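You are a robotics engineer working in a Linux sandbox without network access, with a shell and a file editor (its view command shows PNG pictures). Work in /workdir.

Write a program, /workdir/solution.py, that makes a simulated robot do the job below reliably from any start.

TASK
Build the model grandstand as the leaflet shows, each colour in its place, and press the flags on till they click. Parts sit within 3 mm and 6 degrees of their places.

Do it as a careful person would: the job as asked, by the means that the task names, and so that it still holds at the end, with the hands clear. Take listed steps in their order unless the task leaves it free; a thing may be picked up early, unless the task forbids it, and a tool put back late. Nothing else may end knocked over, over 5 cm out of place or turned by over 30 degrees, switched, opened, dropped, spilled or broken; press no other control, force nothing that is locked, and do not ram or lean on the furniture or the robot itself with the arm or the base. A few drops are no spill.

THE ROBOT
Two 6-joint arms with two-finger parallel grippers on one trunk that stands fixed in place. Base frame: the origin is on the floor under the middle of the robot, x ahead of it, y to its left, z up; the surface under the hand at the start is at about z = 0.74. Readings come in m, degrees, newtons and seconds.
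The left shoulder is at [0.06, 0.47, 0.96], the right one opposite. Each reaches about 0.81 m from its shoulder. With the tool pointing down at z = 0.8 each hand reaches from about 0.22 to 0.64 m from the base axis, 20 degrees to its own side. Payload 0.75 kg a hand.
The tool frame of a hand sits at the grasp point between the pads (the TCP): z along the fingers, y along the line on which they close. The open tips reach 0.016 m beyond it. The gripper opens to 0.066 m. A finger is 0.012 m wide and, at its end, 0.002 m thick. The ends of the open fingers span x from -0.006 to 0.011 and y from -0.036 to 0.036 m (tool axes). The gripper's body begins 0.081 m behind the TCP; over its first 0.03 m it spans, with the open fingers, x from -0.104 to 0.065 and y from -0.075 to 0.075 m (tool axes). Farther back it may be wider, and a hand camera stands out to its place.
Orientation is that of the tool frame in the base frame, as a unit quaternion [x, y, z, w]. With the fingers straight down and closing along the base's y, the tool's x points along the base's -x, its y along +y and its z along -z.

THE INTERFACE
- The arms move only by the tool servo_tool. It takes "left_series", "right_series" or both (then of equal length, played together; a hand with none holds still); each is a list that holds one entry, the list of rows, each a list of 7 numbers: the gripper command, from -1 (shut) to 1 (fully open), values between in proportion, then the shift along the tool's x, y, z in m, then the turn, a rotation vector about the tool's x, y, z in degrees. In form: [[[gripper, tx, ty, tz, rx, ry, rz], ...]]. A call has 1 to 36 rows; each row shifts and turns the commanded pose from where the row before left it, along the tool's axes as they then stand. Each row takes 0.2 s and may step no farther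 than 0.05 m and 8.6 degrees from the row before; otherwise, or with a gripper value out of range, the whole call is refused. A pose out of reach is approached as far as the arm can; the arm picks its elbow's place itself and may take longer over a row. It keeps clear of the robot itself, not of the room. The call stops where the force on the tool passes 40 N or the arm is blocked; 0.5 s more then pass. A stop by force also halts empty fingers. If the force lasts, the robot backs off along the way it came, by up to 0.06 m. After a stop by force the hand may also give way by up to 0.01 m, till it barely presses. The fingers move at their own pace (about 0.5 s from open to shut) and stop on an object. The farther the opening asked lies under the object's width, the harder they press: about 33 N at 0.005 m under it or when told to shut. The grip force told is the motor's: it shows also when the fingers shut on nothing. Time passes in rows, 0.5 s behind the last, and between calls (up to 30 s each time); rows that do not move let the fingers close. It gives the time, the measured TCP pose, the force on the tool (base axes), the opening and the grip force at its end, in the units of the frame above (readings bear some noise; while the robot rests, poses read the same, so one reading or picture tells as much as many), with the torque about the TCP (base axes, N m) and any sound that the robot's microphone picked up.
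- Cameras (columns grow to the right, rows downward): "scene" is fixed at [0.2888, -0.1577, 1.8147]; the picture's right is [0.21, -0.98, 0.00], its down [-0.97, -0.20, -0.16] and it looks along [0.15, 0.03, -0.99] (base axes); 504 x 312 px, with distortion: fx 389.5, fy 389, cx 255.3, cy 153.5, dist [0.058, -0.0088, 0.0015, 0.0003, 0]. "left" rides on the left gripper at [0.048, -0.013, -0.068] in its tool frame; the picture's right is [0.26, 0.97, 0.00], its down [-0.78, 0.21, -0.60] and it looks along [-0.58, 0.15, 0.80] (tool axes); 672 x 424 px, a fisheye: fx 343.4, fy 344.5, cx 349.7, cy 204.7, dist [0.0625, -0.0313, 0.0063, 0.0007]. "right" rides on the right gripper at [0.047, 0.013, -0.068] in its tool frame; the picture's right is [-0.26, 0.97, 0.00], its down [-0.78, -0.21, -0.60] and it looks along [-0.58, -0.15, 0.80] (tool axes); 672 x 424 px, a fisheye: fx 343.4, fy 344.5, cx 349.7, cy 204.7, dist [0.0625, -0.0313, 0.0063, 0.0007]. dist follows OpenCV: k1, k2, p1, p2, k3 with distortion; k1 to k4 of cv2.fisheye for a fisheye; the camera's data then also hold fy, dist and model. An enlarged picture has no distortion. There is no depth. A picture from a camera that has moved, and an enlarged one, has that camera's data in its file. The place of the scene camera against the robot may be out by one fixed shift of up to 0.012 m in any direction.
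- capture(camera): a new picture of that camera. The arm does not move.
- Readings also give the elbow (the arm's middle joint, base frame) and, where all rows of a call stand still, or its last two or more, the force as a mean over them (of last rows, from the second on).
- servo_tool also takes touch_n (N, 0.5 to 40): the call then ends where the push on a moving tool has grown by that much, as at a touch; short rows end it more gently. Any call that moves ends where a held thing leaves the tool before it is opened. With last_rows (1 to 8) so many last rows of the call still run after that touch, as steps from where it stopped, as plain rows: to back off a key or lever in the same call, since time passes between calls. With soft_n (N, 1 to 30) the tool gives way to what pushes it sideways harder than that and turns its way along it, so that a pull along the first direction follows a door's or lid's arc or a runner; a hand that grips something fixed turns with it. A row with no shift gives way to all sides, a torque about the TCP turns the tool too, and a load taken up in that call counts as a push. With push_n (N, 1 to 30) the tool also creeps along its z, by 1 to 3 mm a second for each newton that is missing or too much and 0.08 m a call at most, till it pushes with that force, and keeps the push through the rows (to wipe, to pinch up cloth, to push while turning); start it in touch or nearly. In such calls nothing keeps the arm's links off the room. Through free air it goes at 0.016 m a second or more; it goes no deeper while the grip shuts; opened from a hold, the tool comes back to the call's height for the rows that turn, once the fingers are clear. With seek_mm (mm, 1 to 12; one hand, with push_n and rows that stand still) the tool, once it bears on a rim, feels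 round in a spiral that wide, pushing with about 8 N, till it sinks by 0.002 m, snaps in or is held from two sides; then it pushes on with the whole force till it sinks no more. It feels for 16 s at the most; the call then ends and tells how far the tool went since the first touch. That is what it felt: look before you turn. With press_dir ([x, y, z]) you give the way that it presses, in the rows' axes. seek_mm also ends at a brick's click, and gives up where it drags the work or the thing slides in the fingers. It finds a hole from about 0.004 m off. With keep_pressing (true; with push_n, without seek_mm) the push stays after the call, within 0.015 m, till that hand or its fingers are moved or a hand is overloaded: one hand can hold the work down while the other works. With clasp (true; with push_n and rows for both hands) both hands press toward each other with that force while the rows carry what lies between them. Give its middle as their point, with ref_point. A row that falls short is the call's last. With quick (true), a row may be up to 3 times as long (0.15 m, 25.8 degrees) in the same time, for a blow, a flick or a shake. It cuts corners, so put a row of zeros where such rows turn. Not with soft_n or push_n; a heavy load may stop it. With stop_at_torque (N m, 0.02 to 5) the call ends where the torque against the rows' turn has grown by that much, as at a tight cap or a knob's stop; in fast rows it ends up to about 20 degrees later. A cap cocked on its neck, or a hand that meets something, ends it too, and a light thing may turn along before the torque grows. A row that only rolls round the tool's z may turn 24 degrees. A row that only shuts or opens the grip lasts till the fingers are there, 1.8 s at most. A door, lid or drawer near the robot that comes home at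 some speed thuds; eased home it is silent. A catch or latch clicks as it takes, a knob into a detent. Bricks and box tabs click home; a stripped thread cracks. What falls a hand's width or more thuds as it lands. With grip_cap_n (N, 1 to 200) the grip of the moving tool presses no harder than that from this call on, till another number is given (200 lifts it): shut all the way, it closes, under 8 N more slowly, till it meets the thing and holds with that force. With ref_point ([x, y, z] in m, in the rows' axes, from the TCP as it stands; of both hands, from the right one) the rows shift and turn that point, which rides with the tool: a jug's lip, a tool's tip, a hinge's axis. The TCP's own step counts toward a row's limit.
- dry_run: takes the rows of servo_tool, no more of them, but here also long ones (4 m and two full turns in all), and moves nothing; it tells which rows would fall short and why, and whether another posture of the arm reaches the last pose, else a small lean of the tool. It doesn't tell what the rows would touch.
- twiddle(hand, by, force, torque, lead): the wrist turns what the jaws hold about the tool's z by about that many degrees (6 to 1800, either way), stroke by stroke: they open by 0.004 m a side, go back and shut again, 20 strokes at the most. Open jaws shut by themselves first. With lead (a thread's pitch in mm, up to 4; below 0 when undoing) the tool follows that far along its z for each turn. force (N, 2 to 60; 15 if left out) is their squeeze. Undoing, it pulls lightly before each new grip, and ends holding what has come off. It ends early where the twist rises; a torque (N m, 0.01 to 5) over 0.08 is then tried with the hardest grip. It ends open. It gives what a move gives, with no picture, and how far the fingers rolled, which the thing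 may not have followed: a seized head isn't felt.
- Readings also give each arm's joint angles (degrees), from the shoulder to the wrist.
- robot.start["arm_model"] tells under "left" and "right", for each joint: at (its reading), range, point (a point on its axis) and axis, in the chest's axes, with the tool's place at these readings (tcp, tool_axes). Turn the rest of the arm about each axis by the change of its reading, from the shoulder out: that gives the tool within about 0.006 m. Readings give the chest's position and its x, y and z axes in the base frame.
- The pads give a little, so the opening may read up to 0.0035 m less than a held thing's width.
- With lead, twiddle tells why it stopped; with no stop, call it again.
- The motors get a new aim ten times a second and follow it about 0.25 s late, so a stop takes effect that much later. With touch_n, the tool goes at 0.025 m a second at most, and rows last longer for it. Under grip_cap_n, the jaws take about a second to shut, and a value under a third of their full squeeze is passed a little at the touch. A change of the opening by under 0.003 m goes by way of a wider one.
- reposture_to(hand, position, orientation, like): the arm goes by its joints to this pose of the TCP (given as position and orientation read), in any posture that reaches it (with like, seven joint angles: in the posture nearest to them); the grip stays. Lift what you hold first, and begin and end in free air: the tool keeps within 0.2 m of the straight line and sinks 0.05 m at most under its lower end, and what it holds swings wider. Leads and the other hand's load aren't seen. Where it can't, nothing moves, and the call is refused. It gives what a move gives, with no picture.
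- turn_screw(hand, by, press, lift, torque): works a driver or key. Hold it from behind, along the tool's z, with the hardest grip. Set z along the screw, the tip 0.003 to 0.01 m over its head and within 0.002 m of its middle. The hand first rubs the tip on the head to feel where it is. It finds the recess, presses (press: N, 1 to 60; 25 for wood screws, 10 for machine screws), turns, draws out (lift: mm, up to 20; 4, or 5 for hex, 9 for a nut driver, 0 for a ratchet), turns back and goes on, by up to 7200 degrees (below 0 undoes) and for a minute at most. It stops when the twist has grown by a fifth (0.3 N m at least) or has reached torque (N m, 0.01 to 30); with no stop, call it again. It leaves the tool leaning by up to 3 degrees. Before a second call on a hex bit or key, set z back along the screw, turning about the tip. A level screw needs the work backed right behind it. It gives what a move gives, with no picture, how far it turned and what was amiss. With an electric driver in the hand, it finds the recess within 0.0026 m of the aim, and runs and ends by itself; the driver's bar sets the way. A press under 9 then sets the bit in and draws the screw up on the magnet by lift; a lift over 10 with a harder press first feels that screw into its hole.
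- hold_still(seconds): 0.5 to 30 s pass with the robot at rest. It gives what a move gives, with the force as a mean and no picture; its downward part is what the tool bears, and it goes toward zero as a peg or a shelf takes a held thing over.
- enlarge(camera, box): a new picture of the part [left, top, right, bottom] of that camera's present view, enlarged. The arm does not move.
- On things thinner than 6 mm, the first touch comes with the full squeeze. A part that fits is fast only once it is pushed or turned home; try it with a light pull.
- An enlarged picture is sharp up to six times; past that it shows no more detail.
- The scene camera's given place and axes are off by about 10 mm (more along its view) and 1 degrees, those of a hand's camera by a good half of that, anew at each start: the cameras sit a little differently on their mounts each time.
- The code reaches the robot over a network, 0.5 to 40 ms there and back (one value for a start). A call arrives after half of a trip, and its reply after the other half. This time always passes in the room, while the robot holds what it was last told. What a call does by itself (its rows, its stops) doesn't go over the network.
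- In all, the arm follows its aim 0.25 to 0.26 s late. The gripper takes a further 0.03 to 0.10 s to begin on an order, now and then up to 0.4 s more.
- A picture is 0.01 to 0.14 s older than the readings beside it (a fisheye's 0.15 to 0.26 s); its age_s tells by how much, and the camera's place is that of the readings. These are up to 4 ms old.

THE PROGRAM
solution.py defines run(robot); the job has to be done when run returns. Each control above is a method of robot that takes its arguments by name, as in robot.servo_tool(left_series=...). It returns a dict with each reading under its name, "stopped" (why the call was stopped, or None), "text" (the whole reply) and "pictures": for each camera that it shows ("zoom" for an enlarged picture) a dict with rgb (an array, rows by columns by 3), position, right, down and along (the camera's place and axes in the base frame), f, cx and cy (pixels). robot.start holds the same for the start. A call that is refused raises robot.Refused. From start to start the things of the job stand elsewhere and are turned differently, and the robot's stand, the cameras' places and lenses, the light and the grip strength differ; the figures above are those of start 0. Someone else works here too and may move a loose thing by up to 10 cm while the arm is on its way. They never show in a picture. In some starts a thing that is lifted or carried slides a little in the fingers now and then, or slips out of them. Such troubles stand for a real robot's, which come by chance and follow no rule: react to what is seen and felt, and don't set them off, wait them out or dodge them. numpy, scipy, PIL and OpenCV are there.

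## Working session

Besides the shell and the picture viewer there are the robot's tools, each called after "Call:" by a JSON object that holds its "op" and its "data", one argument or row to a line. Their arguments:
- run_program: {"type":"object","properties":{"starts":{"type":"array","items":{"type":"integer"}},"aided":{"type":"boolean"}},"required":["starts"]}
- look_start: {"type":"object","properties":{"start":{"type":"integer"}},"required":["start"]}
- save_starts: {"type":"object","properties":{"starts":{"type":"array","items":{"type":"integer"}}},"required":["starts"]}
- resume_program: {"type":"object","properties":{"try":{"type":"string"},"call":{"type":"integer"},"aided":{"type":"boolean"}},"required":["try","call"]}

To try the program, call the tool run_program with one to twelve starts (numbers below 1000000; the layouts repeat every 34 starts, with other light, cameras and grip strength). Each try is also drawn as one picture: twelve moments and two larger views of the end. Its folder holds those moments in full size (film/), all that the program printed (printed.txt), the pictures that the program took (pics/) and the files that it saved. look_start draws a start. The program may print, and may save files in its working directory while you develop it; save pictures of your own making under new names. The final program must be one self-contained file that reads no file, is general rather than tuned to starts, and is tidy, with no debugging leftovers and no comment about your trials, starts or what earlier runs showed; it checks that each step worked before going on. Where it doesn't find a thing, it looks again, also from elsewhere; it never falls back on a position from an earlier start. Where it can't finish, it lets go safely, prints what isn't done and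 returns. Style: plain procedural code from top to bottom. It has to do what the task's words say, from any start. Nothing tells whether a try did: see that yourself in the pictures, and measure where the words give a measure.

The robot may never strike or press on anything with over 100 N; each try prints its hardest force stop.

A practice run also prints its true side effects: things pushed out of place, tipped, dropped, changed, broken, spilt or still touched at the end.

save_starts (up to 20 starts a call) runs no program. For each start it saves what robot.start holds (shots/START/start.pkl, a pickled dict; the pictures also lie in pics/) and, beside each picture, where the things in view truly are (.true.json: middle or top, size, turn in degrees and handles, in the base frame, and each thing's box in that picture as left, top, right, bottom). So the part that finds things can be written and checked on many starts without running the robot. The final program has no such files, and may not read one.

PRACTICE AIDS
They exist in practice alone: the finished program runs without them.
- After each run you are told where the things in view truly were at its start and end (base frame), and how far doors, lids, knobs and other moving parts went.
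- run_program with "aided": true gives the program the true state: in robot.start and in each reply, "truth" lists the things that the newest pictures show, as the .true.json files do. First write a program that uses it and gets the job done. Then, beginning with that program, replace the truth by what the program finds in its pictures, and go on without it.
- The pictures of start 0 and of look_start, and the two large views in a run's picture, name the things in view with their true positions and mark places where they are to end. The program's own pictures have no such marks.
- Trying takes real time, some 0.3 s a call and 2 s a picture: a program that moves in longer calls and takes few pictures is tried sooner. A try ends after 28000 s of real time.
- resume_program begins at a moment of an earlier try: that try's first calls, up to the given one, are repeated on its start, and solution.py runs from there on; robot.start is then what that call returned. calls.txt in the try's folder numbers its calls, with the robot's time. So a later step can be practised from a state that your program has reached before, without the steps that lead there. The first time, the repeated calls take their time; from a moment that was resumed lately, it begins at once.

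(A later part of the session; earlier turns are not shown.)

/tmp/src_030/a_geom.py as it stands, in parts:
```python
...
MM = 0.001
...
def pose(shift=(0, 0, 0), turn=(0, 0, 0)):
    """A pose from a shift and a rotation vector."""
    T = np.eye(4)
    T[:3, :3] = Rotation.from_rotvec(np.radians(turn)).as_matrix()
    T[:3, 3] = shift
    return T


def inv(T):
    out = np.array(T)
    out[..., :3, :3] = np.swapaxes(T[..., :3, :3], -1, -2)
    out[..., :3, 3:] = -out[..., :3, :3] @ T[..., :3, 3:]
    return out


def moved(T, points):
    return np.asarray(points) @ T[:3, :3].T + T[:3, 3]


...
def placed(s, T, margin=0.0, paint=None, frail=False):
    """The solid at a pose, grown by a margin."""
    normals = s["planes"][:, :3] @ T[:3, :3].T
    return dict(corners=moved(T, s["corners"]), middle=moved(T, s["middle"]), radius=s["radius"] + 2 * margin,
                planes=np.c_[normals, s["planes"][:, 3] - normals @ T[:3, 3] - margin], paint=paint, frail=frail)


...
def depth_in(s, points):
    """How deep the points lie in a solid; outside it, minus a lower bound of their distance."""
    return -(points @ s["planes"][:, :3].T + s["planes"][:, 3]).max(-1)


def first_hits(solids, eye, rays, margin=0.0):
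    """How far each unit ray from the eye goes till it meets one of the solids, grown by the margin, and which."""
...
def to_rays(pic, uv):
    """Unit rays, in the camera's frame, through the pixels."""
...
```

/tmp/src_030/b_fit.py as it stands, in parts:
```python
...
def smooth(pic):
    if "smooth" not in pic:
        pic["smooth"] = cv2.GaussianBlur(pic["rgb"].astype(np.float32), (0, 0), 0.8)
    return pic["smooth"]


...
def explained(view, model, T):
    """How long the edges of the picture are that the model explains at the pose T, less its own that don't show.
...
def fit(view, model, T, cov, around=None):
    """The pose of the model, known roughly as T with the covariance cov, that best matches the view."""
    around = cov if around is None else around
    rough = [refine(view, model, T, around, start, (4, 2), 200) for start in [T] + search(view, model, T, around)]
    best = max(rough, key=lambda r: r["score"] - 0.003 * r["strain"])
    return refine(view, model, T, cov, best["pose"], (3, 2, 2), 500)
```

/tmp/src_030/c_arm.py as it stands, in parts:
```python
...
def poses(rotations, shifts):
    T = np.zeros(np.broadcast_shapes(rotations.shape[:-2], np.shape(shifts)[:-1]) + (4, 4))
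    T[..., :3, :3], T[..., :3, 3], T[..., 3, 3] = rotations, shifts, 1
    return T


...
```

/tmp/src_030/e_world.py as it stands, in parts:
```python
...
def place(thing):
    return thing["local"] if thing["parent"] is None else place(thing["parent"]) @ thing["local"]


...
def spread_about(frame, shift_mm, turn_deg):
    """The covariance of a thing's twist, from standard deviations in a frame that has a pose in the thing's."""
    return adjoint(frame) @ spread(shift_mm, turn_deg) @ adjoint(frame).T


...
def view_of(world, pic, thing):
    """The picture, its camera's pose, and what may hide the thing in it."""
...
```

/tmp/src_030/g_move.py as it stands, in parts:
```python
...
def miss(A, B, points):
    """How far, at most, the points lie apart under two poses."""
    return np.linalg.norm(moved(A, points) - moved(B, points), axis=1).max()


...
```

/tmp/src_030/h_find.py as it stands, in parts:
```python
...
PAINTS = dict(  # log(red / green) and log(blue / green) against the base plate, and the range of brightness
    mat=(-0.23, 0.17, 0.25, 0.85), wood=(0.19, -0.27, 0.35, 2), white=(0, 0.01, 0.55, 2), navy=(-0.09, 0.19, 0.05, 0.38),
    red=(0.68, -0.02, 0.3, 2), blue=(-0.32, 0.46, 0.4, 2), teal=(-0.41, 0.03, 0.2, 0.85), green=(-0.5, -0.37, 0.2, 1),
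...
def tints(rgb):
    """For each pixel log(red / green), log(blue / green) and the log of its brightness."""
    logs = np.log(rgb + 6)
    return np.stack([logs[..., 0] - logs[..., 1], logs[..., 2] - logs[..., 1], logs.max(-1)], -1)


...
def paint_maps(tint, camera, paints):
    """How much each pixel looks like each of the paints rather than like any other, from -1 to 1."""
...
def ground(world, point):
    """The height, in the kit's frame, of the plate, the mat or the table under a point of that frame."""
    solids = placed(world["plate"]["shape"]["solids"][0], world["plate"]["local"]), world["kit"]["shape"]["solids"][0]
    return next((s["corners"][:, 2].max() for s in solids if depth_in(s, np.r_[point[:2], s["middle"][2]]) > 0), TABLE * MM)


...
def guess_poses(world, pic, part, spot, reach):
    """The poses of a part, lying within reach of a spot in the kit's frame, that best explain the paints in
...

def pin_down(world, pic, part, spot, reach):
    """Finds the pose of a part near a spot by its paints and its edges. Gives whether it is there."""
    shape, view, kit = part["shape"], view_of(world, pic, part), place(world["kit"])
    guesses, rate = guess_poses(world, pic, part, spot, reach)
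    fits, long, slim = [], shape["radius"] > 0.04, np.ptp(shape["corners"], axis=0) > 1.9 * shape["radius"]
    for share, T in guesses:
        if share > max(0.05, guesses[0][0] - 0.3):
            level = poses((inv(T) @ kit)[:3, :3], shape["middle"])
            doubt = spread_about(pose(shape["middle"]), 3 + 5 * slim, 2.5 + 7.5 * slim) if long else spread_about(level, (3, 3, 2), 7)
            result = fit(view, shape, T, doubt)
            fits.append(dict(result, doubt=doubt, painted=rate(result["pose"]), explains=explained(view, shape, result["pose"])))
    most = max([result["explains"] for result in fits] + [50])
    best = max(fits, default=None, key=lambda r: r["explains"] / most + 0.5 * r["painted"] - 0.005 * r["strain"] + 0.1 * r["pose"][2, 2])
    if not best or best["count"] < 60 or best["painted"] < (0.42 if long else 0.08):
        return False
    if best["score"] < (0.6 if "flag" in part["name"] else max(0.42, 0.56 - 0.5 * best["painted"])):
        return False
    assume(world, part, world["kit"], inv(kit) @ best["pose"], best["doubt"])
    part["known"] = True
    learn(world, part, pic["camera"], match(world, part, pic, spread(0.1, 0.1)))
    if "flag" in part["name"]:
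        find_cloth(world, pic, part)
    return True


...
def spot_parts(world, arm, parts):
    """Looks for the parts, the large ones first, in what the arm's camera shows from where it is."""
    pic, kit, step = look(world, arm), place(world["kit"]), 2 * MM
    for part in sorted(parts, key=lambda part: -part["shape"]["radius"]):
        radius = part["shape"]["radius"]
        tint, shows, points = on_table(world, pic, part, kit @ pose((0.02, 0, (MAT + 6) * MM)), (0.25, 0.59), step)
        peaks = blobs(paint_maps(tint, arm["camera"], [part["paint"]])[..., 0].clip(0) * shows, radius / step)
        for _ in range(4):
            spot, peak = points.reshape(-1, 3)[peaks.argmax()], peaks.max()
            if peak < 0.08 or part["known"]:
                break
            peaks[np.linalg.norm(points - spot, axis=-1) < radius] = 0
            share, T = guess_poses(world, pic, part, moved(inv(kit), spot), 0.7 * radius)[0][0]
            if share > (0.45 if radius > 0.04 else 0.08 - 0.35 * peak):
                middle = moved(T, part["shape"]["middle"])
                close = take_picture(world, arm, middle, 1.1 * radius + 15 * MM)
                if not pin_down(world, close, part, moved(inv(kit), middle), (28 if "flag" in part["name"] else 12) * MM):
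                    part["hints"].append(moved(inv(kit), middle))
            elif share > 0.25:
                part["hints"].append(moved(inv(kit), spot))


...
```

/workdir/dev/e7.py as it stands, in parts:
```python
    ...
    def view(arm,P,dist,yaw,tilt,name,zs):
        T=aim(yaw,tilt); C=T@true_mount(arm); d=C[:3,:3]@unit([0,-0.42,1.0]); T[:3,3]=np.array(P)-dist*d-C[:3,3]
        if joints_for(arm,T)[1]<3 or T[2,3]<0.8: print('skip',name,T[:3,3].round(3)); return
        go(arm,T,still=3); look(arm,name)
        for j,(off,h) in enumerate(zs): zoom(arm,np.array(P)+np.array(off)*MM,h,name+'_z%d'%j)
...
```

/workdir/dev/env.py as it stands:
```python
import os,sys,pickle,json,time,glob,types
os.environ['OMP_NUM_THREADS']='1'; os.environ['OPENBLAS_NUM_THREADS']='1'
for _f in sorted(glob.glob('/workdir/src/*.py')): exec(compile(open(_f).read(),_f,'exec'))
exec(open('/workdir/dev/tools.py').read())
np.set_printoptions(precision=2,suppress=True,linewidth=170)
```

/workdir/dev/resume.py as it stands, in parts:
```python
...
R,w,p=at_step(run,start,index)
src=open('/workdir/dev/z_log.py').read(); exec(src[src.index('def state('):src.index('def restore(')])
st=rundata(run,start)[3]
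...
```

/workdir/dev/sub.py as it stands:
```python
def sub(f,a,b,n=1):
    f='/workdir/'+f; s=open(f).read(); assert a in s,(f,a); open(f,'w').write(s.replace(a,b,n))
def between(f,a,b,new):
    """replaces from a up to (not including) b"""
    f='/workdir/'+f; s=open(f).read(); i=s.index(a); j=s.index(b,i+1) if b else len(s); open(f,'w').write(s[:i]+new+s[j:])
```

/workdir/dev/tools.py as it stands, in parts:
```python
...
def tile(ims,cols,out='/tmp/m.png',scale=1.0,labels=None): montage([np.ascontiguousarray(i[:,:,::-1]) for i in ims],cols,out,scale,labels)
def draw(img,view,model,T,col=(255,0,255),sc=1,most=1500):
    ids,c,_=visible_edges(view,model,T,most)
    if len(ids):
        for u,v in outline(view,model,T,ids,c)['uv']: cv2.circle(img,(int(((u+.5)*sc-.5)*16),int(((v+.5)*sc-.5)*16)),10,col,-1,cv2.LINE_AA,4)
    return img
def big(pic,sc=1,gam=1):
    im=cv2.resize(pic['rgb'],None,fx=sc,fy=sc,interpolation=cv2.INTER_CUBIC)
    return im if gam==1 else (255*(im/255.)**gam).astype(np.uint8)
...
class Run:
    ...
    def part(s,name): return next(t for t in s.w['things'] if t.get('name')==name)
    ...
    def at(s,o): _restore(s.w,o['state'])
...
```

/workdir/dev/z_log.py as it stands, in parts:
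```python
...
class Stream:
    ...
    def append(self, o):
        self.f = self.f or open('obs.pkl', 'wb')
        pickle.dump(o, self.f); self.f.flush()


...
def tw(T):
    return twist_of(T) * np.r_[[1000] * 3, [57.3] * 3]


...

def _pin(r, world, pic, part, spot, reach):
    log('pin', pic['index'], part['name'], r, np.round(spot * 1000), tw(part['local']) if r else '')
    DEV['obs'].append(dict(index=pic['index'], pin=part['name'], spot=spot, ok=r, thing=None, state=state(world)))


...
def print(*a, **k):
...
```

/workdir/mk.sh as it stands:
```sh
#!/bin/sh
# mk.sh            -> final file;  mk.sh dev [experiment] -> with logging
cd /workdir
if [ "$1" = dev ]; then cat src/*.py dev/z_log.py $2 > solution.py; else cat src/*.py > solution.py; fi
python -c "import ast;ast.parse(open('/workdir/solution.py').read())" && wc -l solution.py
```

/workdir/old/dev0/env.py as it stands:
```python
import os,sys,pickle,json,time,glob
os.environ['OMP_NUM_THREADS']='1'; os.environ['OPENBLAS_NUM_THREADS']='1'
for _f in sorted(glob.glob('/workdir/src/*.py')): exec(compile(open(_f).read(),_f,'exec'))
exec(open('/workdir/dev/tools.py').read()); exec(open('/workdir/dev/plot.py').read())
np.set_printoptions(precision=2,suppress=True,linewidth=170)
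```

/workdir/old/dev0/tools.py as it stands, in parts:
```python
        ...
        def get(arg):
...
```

View /tmp/m.png

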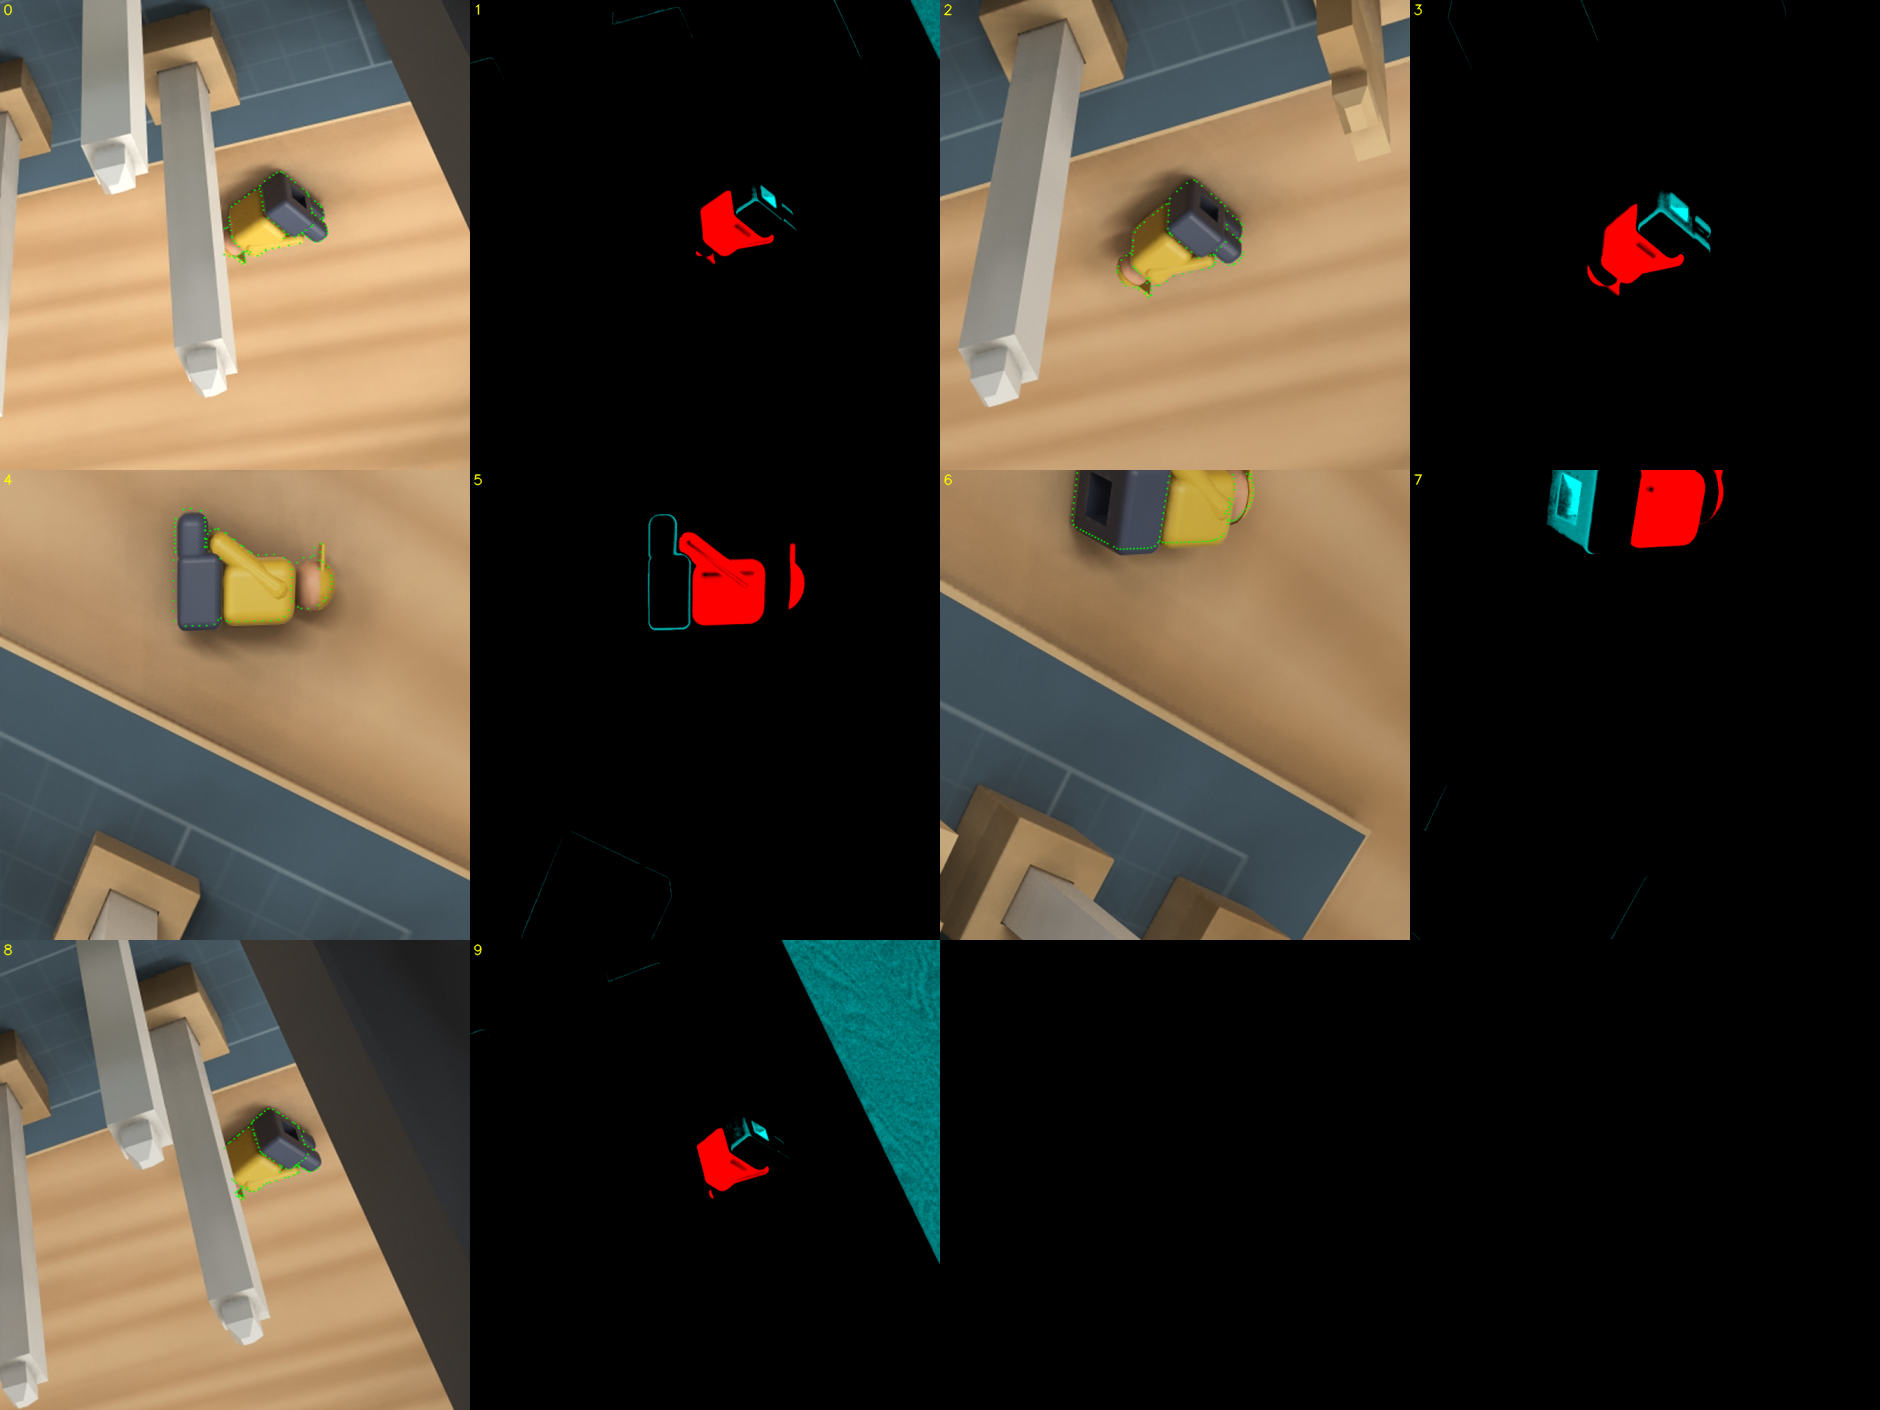

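```bash
cd /workdir && cat > /tmp/a.py <<'E'
exec(open('/workdir/dev/env.py').read())
allv=[]
for run in (28,29,30):
  for d in sorted(glob.glob('/workdir/runs/%03d_start*'%run)):
    s=int(d.split('start')[1])
    if not os.path.exists(d+'/data.pkl'): continue
    R=Run(run,s)
    for o in [o for o in R.obs if o.get('pin') and 'figure' in o['pin'] and o['ok']]:
        pic=R.pic(o['index']); R.at(o); part=R.part(o['pin']); shape=part['shape']; view=view_of(R.w,pic,part); T=place(part)
        uv=np.moveaxis(np.indices(pic['rgb'].shape[:2])[::-1],0,-1)[::3,::3].reshape(-1,2)
        solids=[placed(b,T) for b in shape['bulk']]
        rays=to_rays(pic,uv)@view[1][:3,:3].T
        w1=first_hits(solids+view[2],view[1][:3,3],rays,1*MM)[1]; w2=first_hits(solids,view[1][:3,3],rays,-1.2*MM)[1]
        m=(w1==0)&(w2==0)
        if m.sum()<15: continue
        t=tints(smooth(pic)[uv[m,1],uv[m,0]])-pic['camera']['white']
        pm=paint_maps(tints(smooth(pic)[uv[m,1],uv[m,0]])[None],pic['camera'],['navy']).mean()
        print(run,s,o['index'],o['pin'][:6],'up' if T[2,2]>0.9 else 'lying',m.sum(),np.median(t[:,:2],0),np.exp(np.percentile(t[:,2],(10,50,90))),'%.2f'%pm)
E
python /tmp/a.py | awk 'NR%2==0 || /lying/'
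```

```text
Traceback (most recent call last):
  File "/tmp/a.py", line 7, in <module>
    R=Run(run,s)
  File "<string>", line 53, in __init__
  File "<string>", line 21, in rundata
FileNotFoundError: [Errno 2] No such file or directory: '/workdir/runs/028_start1/obs.pkl'
```

```bash
cd /workdir && sed -i "s/not os.path.exists(d+'\/data.pkl')/not os.path.exists(d+'\/obs.pkl') or not os.path.exists(d+'\/data.pkl')/; s/(28,29,30)/(25,26,29,30)/" /tmp/a.py && python /tmp/a.py | awk 'NR%3==0 || /lying/'; ls runs | cut -c1-3 | uniq -c | tail -12; df -h /workdir | tail -1
```

```text
29 36 37 orange up 47 [ 0.13 -0.04] [0.23 0.24 0.25] 0.04
29 39 42 yellow up 121 [-0.17  0.13] [0.21 0.21 0.26] 0.07
29 41 35 green  up 20 [-0.13  0.1 ] [0.2  0.37 0.49] -0.10
29 43 41 yellow up 41 [0.03 0.13] [0.25 0.26 0.27] 0.63
29 44 34 yellow lying 125 [-0.02  0.2 ] [0.17 0.3  0.35] 0.69
29 46 36 green  up 117 [-0.23  0.15] [0.22 0.35 0.53] -0.33
29 48 37 green  up 87 [-0.08  0.09] [0.24 0.28 0.53] 0.05
29 50 35 green  up 52 [-0.22 -0.07] [0.23 0.34 0.48] -0.40
30 51 37 orange up 85 [0.04 0.15] [0.28 0.34 0.5 ] 0.47
30 53 40 green  up 48 [-0.23  0.14] [0.33 0.45 0.63] -0.57
30 69 35 yellow up 111 [0.08 0.07] [0.19 0.2  0.28] 0.67
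30 72 35 yellow lying 220 [-0.03  0.18] [0.33 0.4  0.58] 0.09
30 73 42 green  up 84 [0.01 0.12] [0.2  0.23 0.26] 0.50
30 74 34 green  up 91 [0.04 0.1 ] [0.22 0.24 0.31] 0.60
30 75 45 yellow up 24 [-0.25  0.22] [0.1  0.12 0.13] 1.00
30 79 36 orange up 107 [ 0.31 -0.07] [0.22 0.45 0.86] -0.23
30 79 362 yellow lying 175 [0.06 0.09] [0.32 0.34 0.75] -0.35
      1 019
      2 020
      3 021
      2 022
      8 023
      6 024
      1 025
     12 026
     10 027
      1 028
     10 029
     10 030
/dev/vda        252G   21G   61G  26% /
```

```bash
cd /workdir && python dev/t_pin3.py 30 73 32 >/dev/null
```

```text
(no output)
```

View /tmp/m.png

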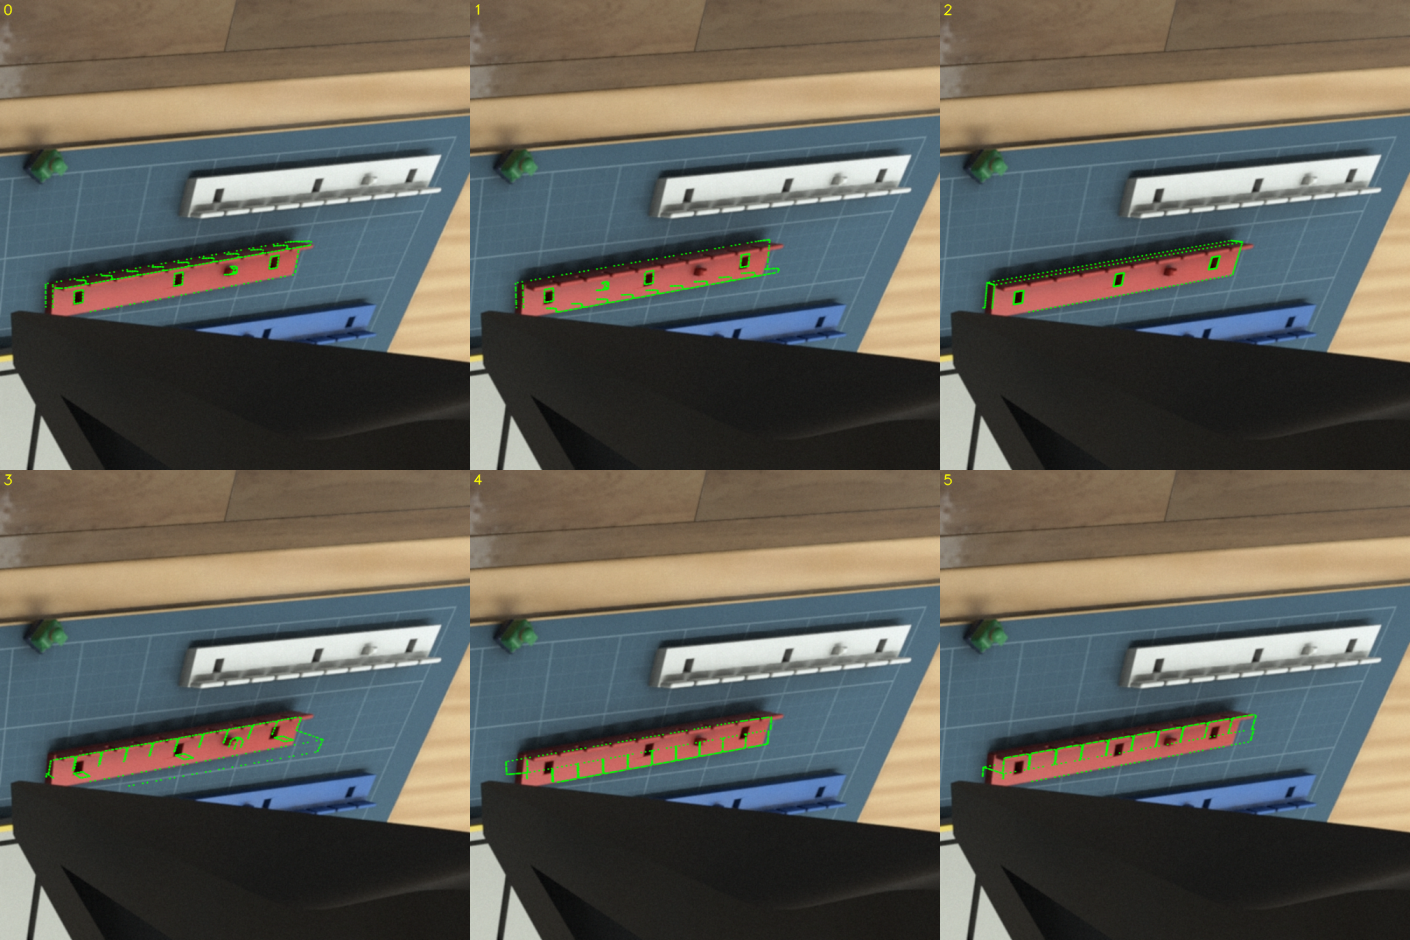

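```bash
cd /workdir && cp -r src /tmp/src_030b && cat > /tmp/e.py <<'E'
exec(open('/workdir/dev/sub.py').read())
f='src/h_find.py'
sub(f,'navy=(-0.09, 0.19, 0.05, 0.38)','navy=(-0.05, 0.18, 0.05, 0.5)')
between(f,'def pin_down(','    if not best or best["count"] < 60','''def pin_down(world, pic, part, spot):
    """Finds the pose of a part near a spot by its paints and its edges; it lies neither in the ground nor in
    another thing. Gives whether it is there."""
    shape, view, kit = part["shape"], view_of(world, pic, part), place(world["kit"])
    guesses, rate = guess_poses(world, pic, part, spot, 26 * MM)
    fits, long, slim = [], shape["radius"] > 0.04, np.ptp(shape["corners"], axis=0) > 1.9 * shape["radius"]
    for share, T in guesses:
        if share > max(0.05, guesses[0][0] - 0.3):
            level = poses((inv(T) @ kit)[:3, :3], shape["middle"])
            doubt = spread_about(pose(shape["middle"]), 3 + 5 * slim, 2.5 + 7.5 * slim) if long else spread_about(level, (3, 3, 2), 7)
            result = fit(view, shape, T, doubt)
            T = result["pose"]
            sunk = max(ground(world, corner) - corner[2] for corner in moved(inv(kit) @ T, shape["corners"]))
            if all(depth_in(s, moved(T, shape["bulk"][0]["middle"])) < 0 for s in view[2]):
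                fits.append(dict(result, doubt=doubt, painted=rate(T), explains=explained(view, shape, T),
                                 unlikely=0.005 * result["strain"] - 0.1 * T[2, 2] + 0.1 * max(sunk / MM - 3, 0)))
    most = max([result["explains"] for result in fits] + [50])
    best = max(fits, default=None, key=lambda r: r["explains"] / most + 0.5 * r["painted"] - r["unlikely"])
''')
sub(f,'moved(inv(kit), middle), (28 if "flag" in part["name"] else 12) * MM):','moved(inv(kit), middle)):')
sub('dev/z_log.py','def _pin(r, world, pic, part, spot, reach):','def _pin(r, world, pic, part, spot):')
E
cat dev/sub.py; python /tmp/e.py; sed -n '/^def pin_down/,/^def blobs/p' src/h_find.py
cat > dev/t_pin2.py <<'E'
exec(open('/workdir/dev/env.py').read())
find_cloth=lambda *a: False
LAST={}
_m=match
def match(*a,**k):
    r=_m(*a,**k); LAST['s']=r['score']; return r
n=same=0
for run in map(int,sys.argv[1:]):
  for d in sorted(glob.glob('/workdir/runs/%03d_start*'%run)):
    s=int(d.split('start')[1])
    if not os.path.exists(d+'/data.pkl') or not os.path.exists(d+'/obs.pkl'): continue
    R=Run(run,s); seen=[]
    for o in [o for o in R.obs if o.get('pin')]:
        R.at(o); part=R.part(o['pin']); old=part['local'] if o['ok'] else None
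        pic=R.pic(o['index']); part['known']=False; t=time.time()
        ok=pin_down(R.w,pic,part,o['spot']); n+=1
        if ok==bool(o['ok']) and (not ok or min(miss(old@pose(turn=(0,0,a)),part['local'],part['shape']['corners'] if 'flag' not in o['pin'] else np.array([[0,0,0],[0,0,.05]])) for a in part['shape']['turns'])<4*MM): same+=1; continue
        print(run,s,o['index'],o['pin'],'old',np.round(tw(old)).astype(int).tolist() if o['ok'] else '-','new','%s %.2f'%(np.round(tw(part['local'])).astype(int).tolist(),LAST['s']) if ok else '-','%.1fs'%(time.time()-t),flush=True)
print(n,same)
E
(python dev/t_pin2.py 29 > /tmp/p29.txt 2>&1 &) ; timeout 550 python dev/t_pin2.py 30; sleep 5; cat /tmp/p29.txt
```

```text
def sub(f,a,b,n=1):
    f='/workdir/'+f; s=open(f).read(); assert a in s,(f,a); open(f,'w').write(s.replace(a,b,n))
def between(f,a,b,new):
    """replaces from a up to (not including) b"""
    f='/workdir/'+f; s=open(f).read(); i=s.index(a); j=s.index(b,i+1) if b else len(s); open(f,'w').write(s[:i]+new+s[j:])
def pin_down(world, pic, part, spot):
    """Finds the pose of a part near a spot by its paints and its edges; it lies neither in the ground nor in
    another thing. Gives whether it is there."""
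    shape, view, kit = part["shape"], view_of(world, pic, part), place(world["kit"])
    guesses, rate = guess_poses(world, pic, part, spot, 26 * MM)
    fits, long, slim = [], shape["radius"] > 0.04, np.ptp(shape["corners"], axis=0) > 1.9 * shape["radius"]
    for share, T in guesses:
        if share > max(0.05, guesses[0][0] - 0.3):
            level = poses((inv(T) @ kit)[:3, :3], shape["middle"])
            doubt = spread_about(pose(shape["middle"]), 3 + 5 * slim, 2.5 + 7.5 * slim) if long else spread_about(level, (3, 3, 2), 7)
            result = fit(view, shape, T, doubt)
            T = result["pose"]
            sunk = max(ground(world, corner) - corner[2] for corner in moved(inv(kit) @ T, shape["corners"]))
            if all(depth_in(s, moved(T, shape["bulk"][0]["middle"])) < 0 for s in view[2]):
                fits.append(dict(result, doubt=doubt, painted=rate(T), explains=explained(view, shape, T),
                                 unlikely=0.005 * result["strain"] - 0.1 * T[2, 2] + 0.1 * max(sunk / MM - 3, 0)))
    most = max([result["explains"] for result in fits] + [50])
    best = max(fits, default=None, key=lambda r: r["explains"] / most + 0.5 * r["painted"] - r["unlikely"])
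    if not best or best["count"] < 60 or best["painted"] < (0.42 if long else 0.08):
        return False
    if best["score"] < (0.6 if "flag" in part["name"] else max(0.42, 0.56 - 0.5 * best["painted"])):
        return False
    assume(world, part, world["kit"], inv(kit) @ best["pose"], best["doubt"])
    part["known"] = True
    learn(world, part, pic["camera"], match(world, part, pic, spread(0.1, 0.1)))
    if "flag" in part["name"]:
        find_cloth(world, pic, part)
    return True


def blobs(paint, radius):
30 53 41 orange figure old - new [-95, 20, -17, 0, 1, 142] 0.71 0.5s
30 69 46 right flag old [162, -406, -17, -30, 92, 27] new - 0.4s
30 72 35 yellow figure old [-203, -346, -18, -45, -79, 55] new [-203, -345, -16, 125, 8, -121] 0.70 0.5s
30 73 32 red row old [-103, 185, -8, 180, 4, 0] new [-102, 185, -18, 16, 0, -177] 0.54 0.6s
30 73 41 right flag old [-62, -445, -18, 67, -77, 61] new - 0.3s
30 79 47 yellow figure old - new [155, -330, -16, -25, 112, -114] 0.72 0.6s
30 79 58 yellow figure old - new [155, -331, -14, -26, 113, -113] 0.73 0.7s
30 79 69 yellow figure old - new [155, -332, -18, -25, 111, -114] 0.74 0.6s
145 137
29 39 42 yellow figure old [-61, -237, -17, 6, 0, 139] new [-61, -237, -14, 0, 0, 142] 0.64 0.5s
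29 47 44 orange figure old - new [143, -322, -18, -48, 94, -96] 0.64 0.4s
29 47 47 orange figure old - new [142, -323, -14, -49, 93, -95] 0.64 0.5s
118 115
```

```bash
cd /workdir && cat > /tmp/a.py <<'E'
exec(open('/workdir/dev/env.py').read())
R=Run(30,72); ims=[]
o=[o for o in R.obs if o.get('pin') and o['index']==35][0]
R.at(o); part=R.part('yellow figure'); old=part['local']
pic=R.pic(35); w=R.w; view=view_of(w,pic,part)
ims.append(big(pic,1))
ims.append(draw(pic['rgb'].copy(),view,part['shape'],place(w['kit'])@old,(0,255,0),most=200))
pin_down(w,pic,part,o['spot']);view=view_of(w,pic,part)
ims.append(draw(pic['rgb'].copy(),view,part['shape'],place(part),(0,255,0),most=200))
tile([i[200:470,200:470] for i in ims],3,scale=2)
E
python /tmp/a.py; grep -n "yellow figure" runs/030_start72/log.txt | head -20 | cut -c1-200
```

```text
52:  35   61.1   fit 35 R yellow figure score 0.65 n 197 strain 0.0 d [-0.22  0.11 -0.02 -0.17  0.   -0.82] sd [0.98 0.67 0.05 0.5  0.51 0.97]
53:  35   61.1 pin 35 yellow figure True [-218. -344.  -10.] [-203.39 -345.93  -17.57  -45.42  -79.15   54.66]
638: 322  559.5 STEP yellow figure
639: 322  559.5 PLAN yellow figure right 21.5 pad [ 0.5 -4.5 16.6] w 10.0 tilt 25 az 101 rest [308. -37. 754. -90.   0.  -0.] 
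```

View /tmp/m.png

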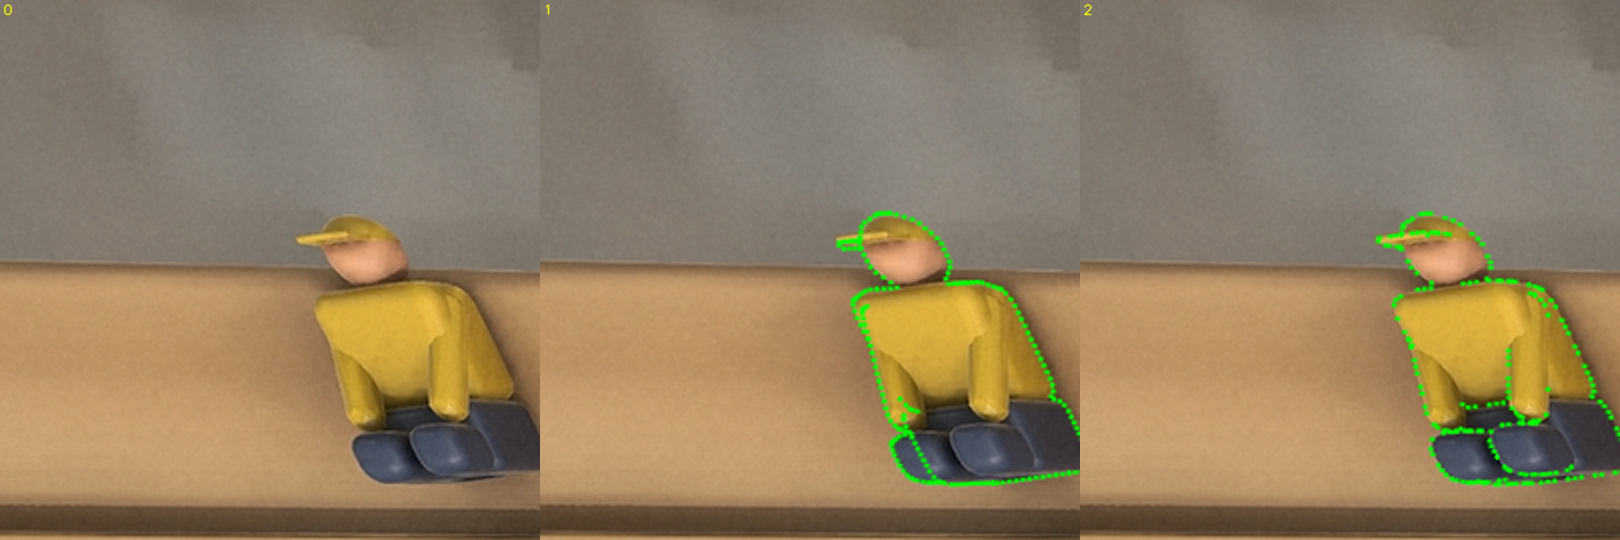

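```bash
cd /workdir && python -m pyflakes --version 2>/dev/null; ./mk.sh dev
```

```text
2640 solution.py
```

Call:
{"op": "run_program", "data": {
  "starts": [107,113]
}}

```text
start 107: the program ran to its end; ended at 1385 s after 794 calls; force stops 0; side effects: none; picture: runs/031_start107/film.png
truly, at the start (base frame, m): stepped frame middle [0.545, -0.255, 0.78], turned -90.0 degrees; stepped frame middle [0.545, -0.307, 0.78], turned -90.0 degrees; stepped frame middle [0.545, -0.359, 0.78], turned -90.0 degrees; seat row middle [0.367, 0.11, 0.755], turned 93.0 degrees; spectator figure middle [0.415, -0.313, 0.76], turned 53.0 degrees; seat row middle [0.312, 0.205, 0.755], turned -90.0 degrees; spectator figure middle [0.285, -0.009, 0.76], turned 140.0 degrees; seat row middle [0.42, 0.205, 0.755], turned -90.0 degrees; spectator figure middle [0.284, -0.092, 0.76], turned 26.0 degrees; wall panel middle [0.45, -0.365, 0.796], turned -90.0 degrees; advert board middle [0.388, -0.43, 0.762], turned -90.0 degrees; advert board middle [0.388, -0.295, 0.762], turned -90.0 degrees; roof post middle [0.515, -0.42, 0.806], turned -90.0 degrees; roof post middle [0.515, -0.472, 0.806], turned -90.0 degrees; roof post middle [0.57, -0.42, 0.806], turned -90.0 degrees; roof post middle [0.57, -0.472, 0.806], turned -90.0 degrees
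truly, at the end (base frame, m): stepped frame middle [0.474, 0.007, 0.786], turned -89.0 degrees; stepped frame middle [0.476, -0.073, 0.786], turned -89.0 degrees; stepped frame middle [0.479, -0.153, 0.786], turned -89.0 degrees; seat row middle [0.45, -0.073, 0.789], turned -88.0 degrees; spectator figure middle [0.449, -0.114, 0.803], turned -88.0 degrees; seat row middle [0.476, -0.073, 0.806], turned -88.0 degrees; spectator figure middle [0.472, -0.033, 0.82], turned -88.0 degrees; seat row middle [0.502, -0.072, 0.823], turned -88.0 degrees; spectator figure middle [0.5, -0.092, 0.837], turned -88.0 degrees; wall panel middle [0.529, -0.072, 0.802], turned -88.0 degrees; advert board middle [0.422, -0.024, 0.768], turned -88.0 degrees; advert board middle [0.425, -0.126, 0.768], turned -88.0 degrees; roof post middle [0.526, 0.041, 0.812], turned 91.0 degrees; roof post middle [0.532, -0.185, 0.812], turned 1.0 degrees; roof post middle [0.42, 0.038, 0.812], turned 92.0 degrees; roof post middle [0.426, -0.187, 0.812], turned -178.0 degrees
the fingers don't get to the green board
the roof is no longer where it was

start 113: the program ran to its end; ended at 1369 s after 804 calls; force stops 0; side effects: none; picture: runs/031_start113/film.png
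truly, at the start (base frame, m): stepped frame middle [0.545, -0.255, 0.78], turned -90.0 degrees; stepped frame middle [0.545, -0.307, 0.78], turned -90.0 degrees; stepped frame middle [0.545, -0.359, 0.78], turned -90.0 degrees; seat row middle [0.354, 0.274, 0.755], turned -89.0 degrees; spectator figure middle [0.634, -0.417, 0.747], turned 92.0 degrees; seat row middle [0.312, 0.205, 0.755], turned -90.0 degrees; spectator figure middle [0.345, -0.493, 0.76], turned -102.0 degrees; seat row middle [0.42, 0.205, 0.755], turned -90.0 degrees; spectator figure middle [0.287, 0.011, 0.76], turned 18.0 degrees; wall panel middle [0.45, -0.365, 0.796], turned -90.0 degrees; advert board middle [0.388, -0.43, 0.762], turned -90.0 degrees; advert board middle [0.388, -0.295, 0.762], turned -90.0 degrees; roof post middle [0.515, -0.42, 0.806], turned -90.0 degrees; roof post middle [0.515, -0.472, 0.806], turned -90.0 degrees; roof post middle [0.57, -0.42, 0.806], turned -90.0 degrees; roof post middle [0.57, -0.472, 0.806], turned -90.0 degrees
truly, at the end (base frame, m): stepped frame middle [0.47, 0.005, 0.786], turned -90.0 degrees; stepped frame middle [0.47, -0.075, 0.786], turned -90.0 degrees; stepped frame middle [0.47, -0.155, 0.786], turned -90.0 degrees; seat row middle [0.445, -0.074, 0.789], turned -90.0 degrees; spectator figure middle [0.442, -0.114, 0.803], turned -90.0 degrees; seat row middle [0.471, -0.075, 0.806], turned -90.0 degrees; spectator figure middle [0.468, -0.035, 0.82], turned -90.0 degrees; seat row middle [0.497, -0.074, 0.823], turned -90.0 degrees; spectator figure middle [0.494, -0.095, 0.837], turned -90.0 degrees; wall panel middle [0.523, -0.075, 0.802], turned -90.0 degrees; advert board middle [0.417, -0.024, 0.768], turned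 -90.0 degrees; advert board middle [0.417, -0.125, 0.768], turned -90.0 degrees; roof post middle [0.523, 0.038, 0.812], turned 91.0 degrees; roof post middle [0.523, -0.188, 0.812], turned 0.0 degrees; roof post middle [0.417, 0.038, 0.812], turned -89.0 degrees; roof post middle [0.417, -0.188, 0.812], turned 0.0 degrees
the right arm has no free way
the fingers don't get to the left flag
```

```bash
cd /workdir; cat dev/sm.sh; N=20 W=170 P=1 dev/sm.sh 31 | cut -c1-170
```

```text
#!/bin/sh
# sm.sh RUN : summary of troubles
for d in /workdir/runs/$(printf %03d $1)_start*; do echo "== ${d##*/} $(tail -1 $d/log.txt) $(grep -c 'heard: snap' $d/log.txt) snaps"; grep "TROUBLE\|REPLY\|HUNT\|BUG\|ASIDE\|NOT CONF\|Error\|SLANT\|NONE${P:+\|PLAN.*\(rest\|park\|hand\)}" $d/log.txt | grep -v 'None heard: snap' | sed 's/  */ /g; s/\[ /[/g; s/ \]/]/g' | cut -c1-${W:-130} | awk '{k=$3$4$5$6$7$8; if(c[k]++<2) print}' | head -${N:-14}; done
== 031_start107  794 1385.1 cpu 206 mem 727 2 snaps
 435 702.6 TROUBLE the fingers don't get to the green board
 642 1081.8 TROUBLE the roof is no longer where it was
 650 1096.4 HUNT roof True [22.16 323.99 -18.35 0.03 0.17 -177.32]
 684 1148.3 PLAN left flag right 13.1 pad [2. -0.01 6.5] w 15.6 tilt 9 az -98 hand [341. -4. 911. 0. -38. -61.] SLANT
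 717 1219.4 PLAN right flag right 19.8 pad [2. -0. 6.5] w 13.0 tilt 5 az 82 rest [288. -167. 754. 97. -56. 86.] 
 731 1256.3 PLAN right flag right 18.5 pad [2.76 -0.02 5.07] w 13.0 tilt 6 az 88 rest [288. -167. 754. 97. -56. 86.] 
 739 1272.3 PLAN right flag right 6.9 pad [2. -0. 8.5] w 13.0 tilt 36 az 119 rest [433. -155. 868. 0. -0. 151.] 
 751 1293.5 PLAN right flag right 5.4 pad [1.48 -0.02 8.07] w 13.0 tilt 36 az 118 rest [433. -155. 868. 0. -0. 151.] 
== 031_start113  804 1369.5 cpu 243 mem 417 2 snaps
 249 387.9 PLAN yellow figure NONE
 249 387.9 PLAN yellow figure right 15.2 pad [0.2 -2.53 18.78] w 11.4 tilt 17 az 76 park [497. -89. 823. -0. -0. 0.] SLANT
 249 387.9 PLAN yellow figure right 15.2 pad [0.2 -2.53 18.78] w 11.4 tilt 17 az 76 park [497. -89. 823. -0. -0. 0.] SLANT
 249 387.9 PLAN yellow figure right 28.4 pad [1.03 -3. 16.36] w 15.6 tilt 1 az -86 rest [301. -116. 754. -30. 110. -110.] SLANT
 249 387.9 PLAN yellow figure NONE
 249 387.9 PLAN front left post right 11.8 pad [0. 0. 98.33] w 10.0 tilt 60 az -89 rest [308. 204. 751. 90. 0. 0.] 
 263 440.8 PLAN front left post right 10.4 pad [-0.07 -0.1 99.08] w 10.0 tilt 60 az -89 rest [308. 204. 751. 90. 0. 0.] 
 272 465.5 PLAN yellow figure right 28.4 pad [1.03 -3. 16.36] w 15.6 tilt 1 az -86 rest [302. -116. 754. -30. 110. -110.] SLANT
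 284 490.4 PLAN yellow figure right 18.6 pad [0.44 -3.57 20.58] w 15.6 tilt 1 az -97 rest [301. -116. 754. -30. 110. -110.] SLANT
 292 508.1 PLAN yellow figure right 7.9 pad [0.5 -3. 18.1] w 10.0 tilt 44 az 120 park [497. -89. 823. -0. -0. 1.] 
 303 526.9 PLAN yellow figure right 5.2 pad [0.38 -2.89 18.6] w 10.0 tilt 45 az 120 park [497. -89. 823. -0. -0. 1.] 
 522 867.9 TROUBLE the right arm has no free way
 691 1163.2 PLAN left flag right 6.0 pad [0. 0. 8.5] w 13.0 tilt 0 az -149 rest [311. -63. 746. -0. -0. 0.] 
 704 1188.7 PLAN left flag right 4.9 pad [-0.01 -0.33 8.92] w 13.0 tilt 0 az 77 rest [311. -63. 746. -0. -0. 0.] 
 730 1236.5 TROUBLE the fingers don't get to the left flag
```

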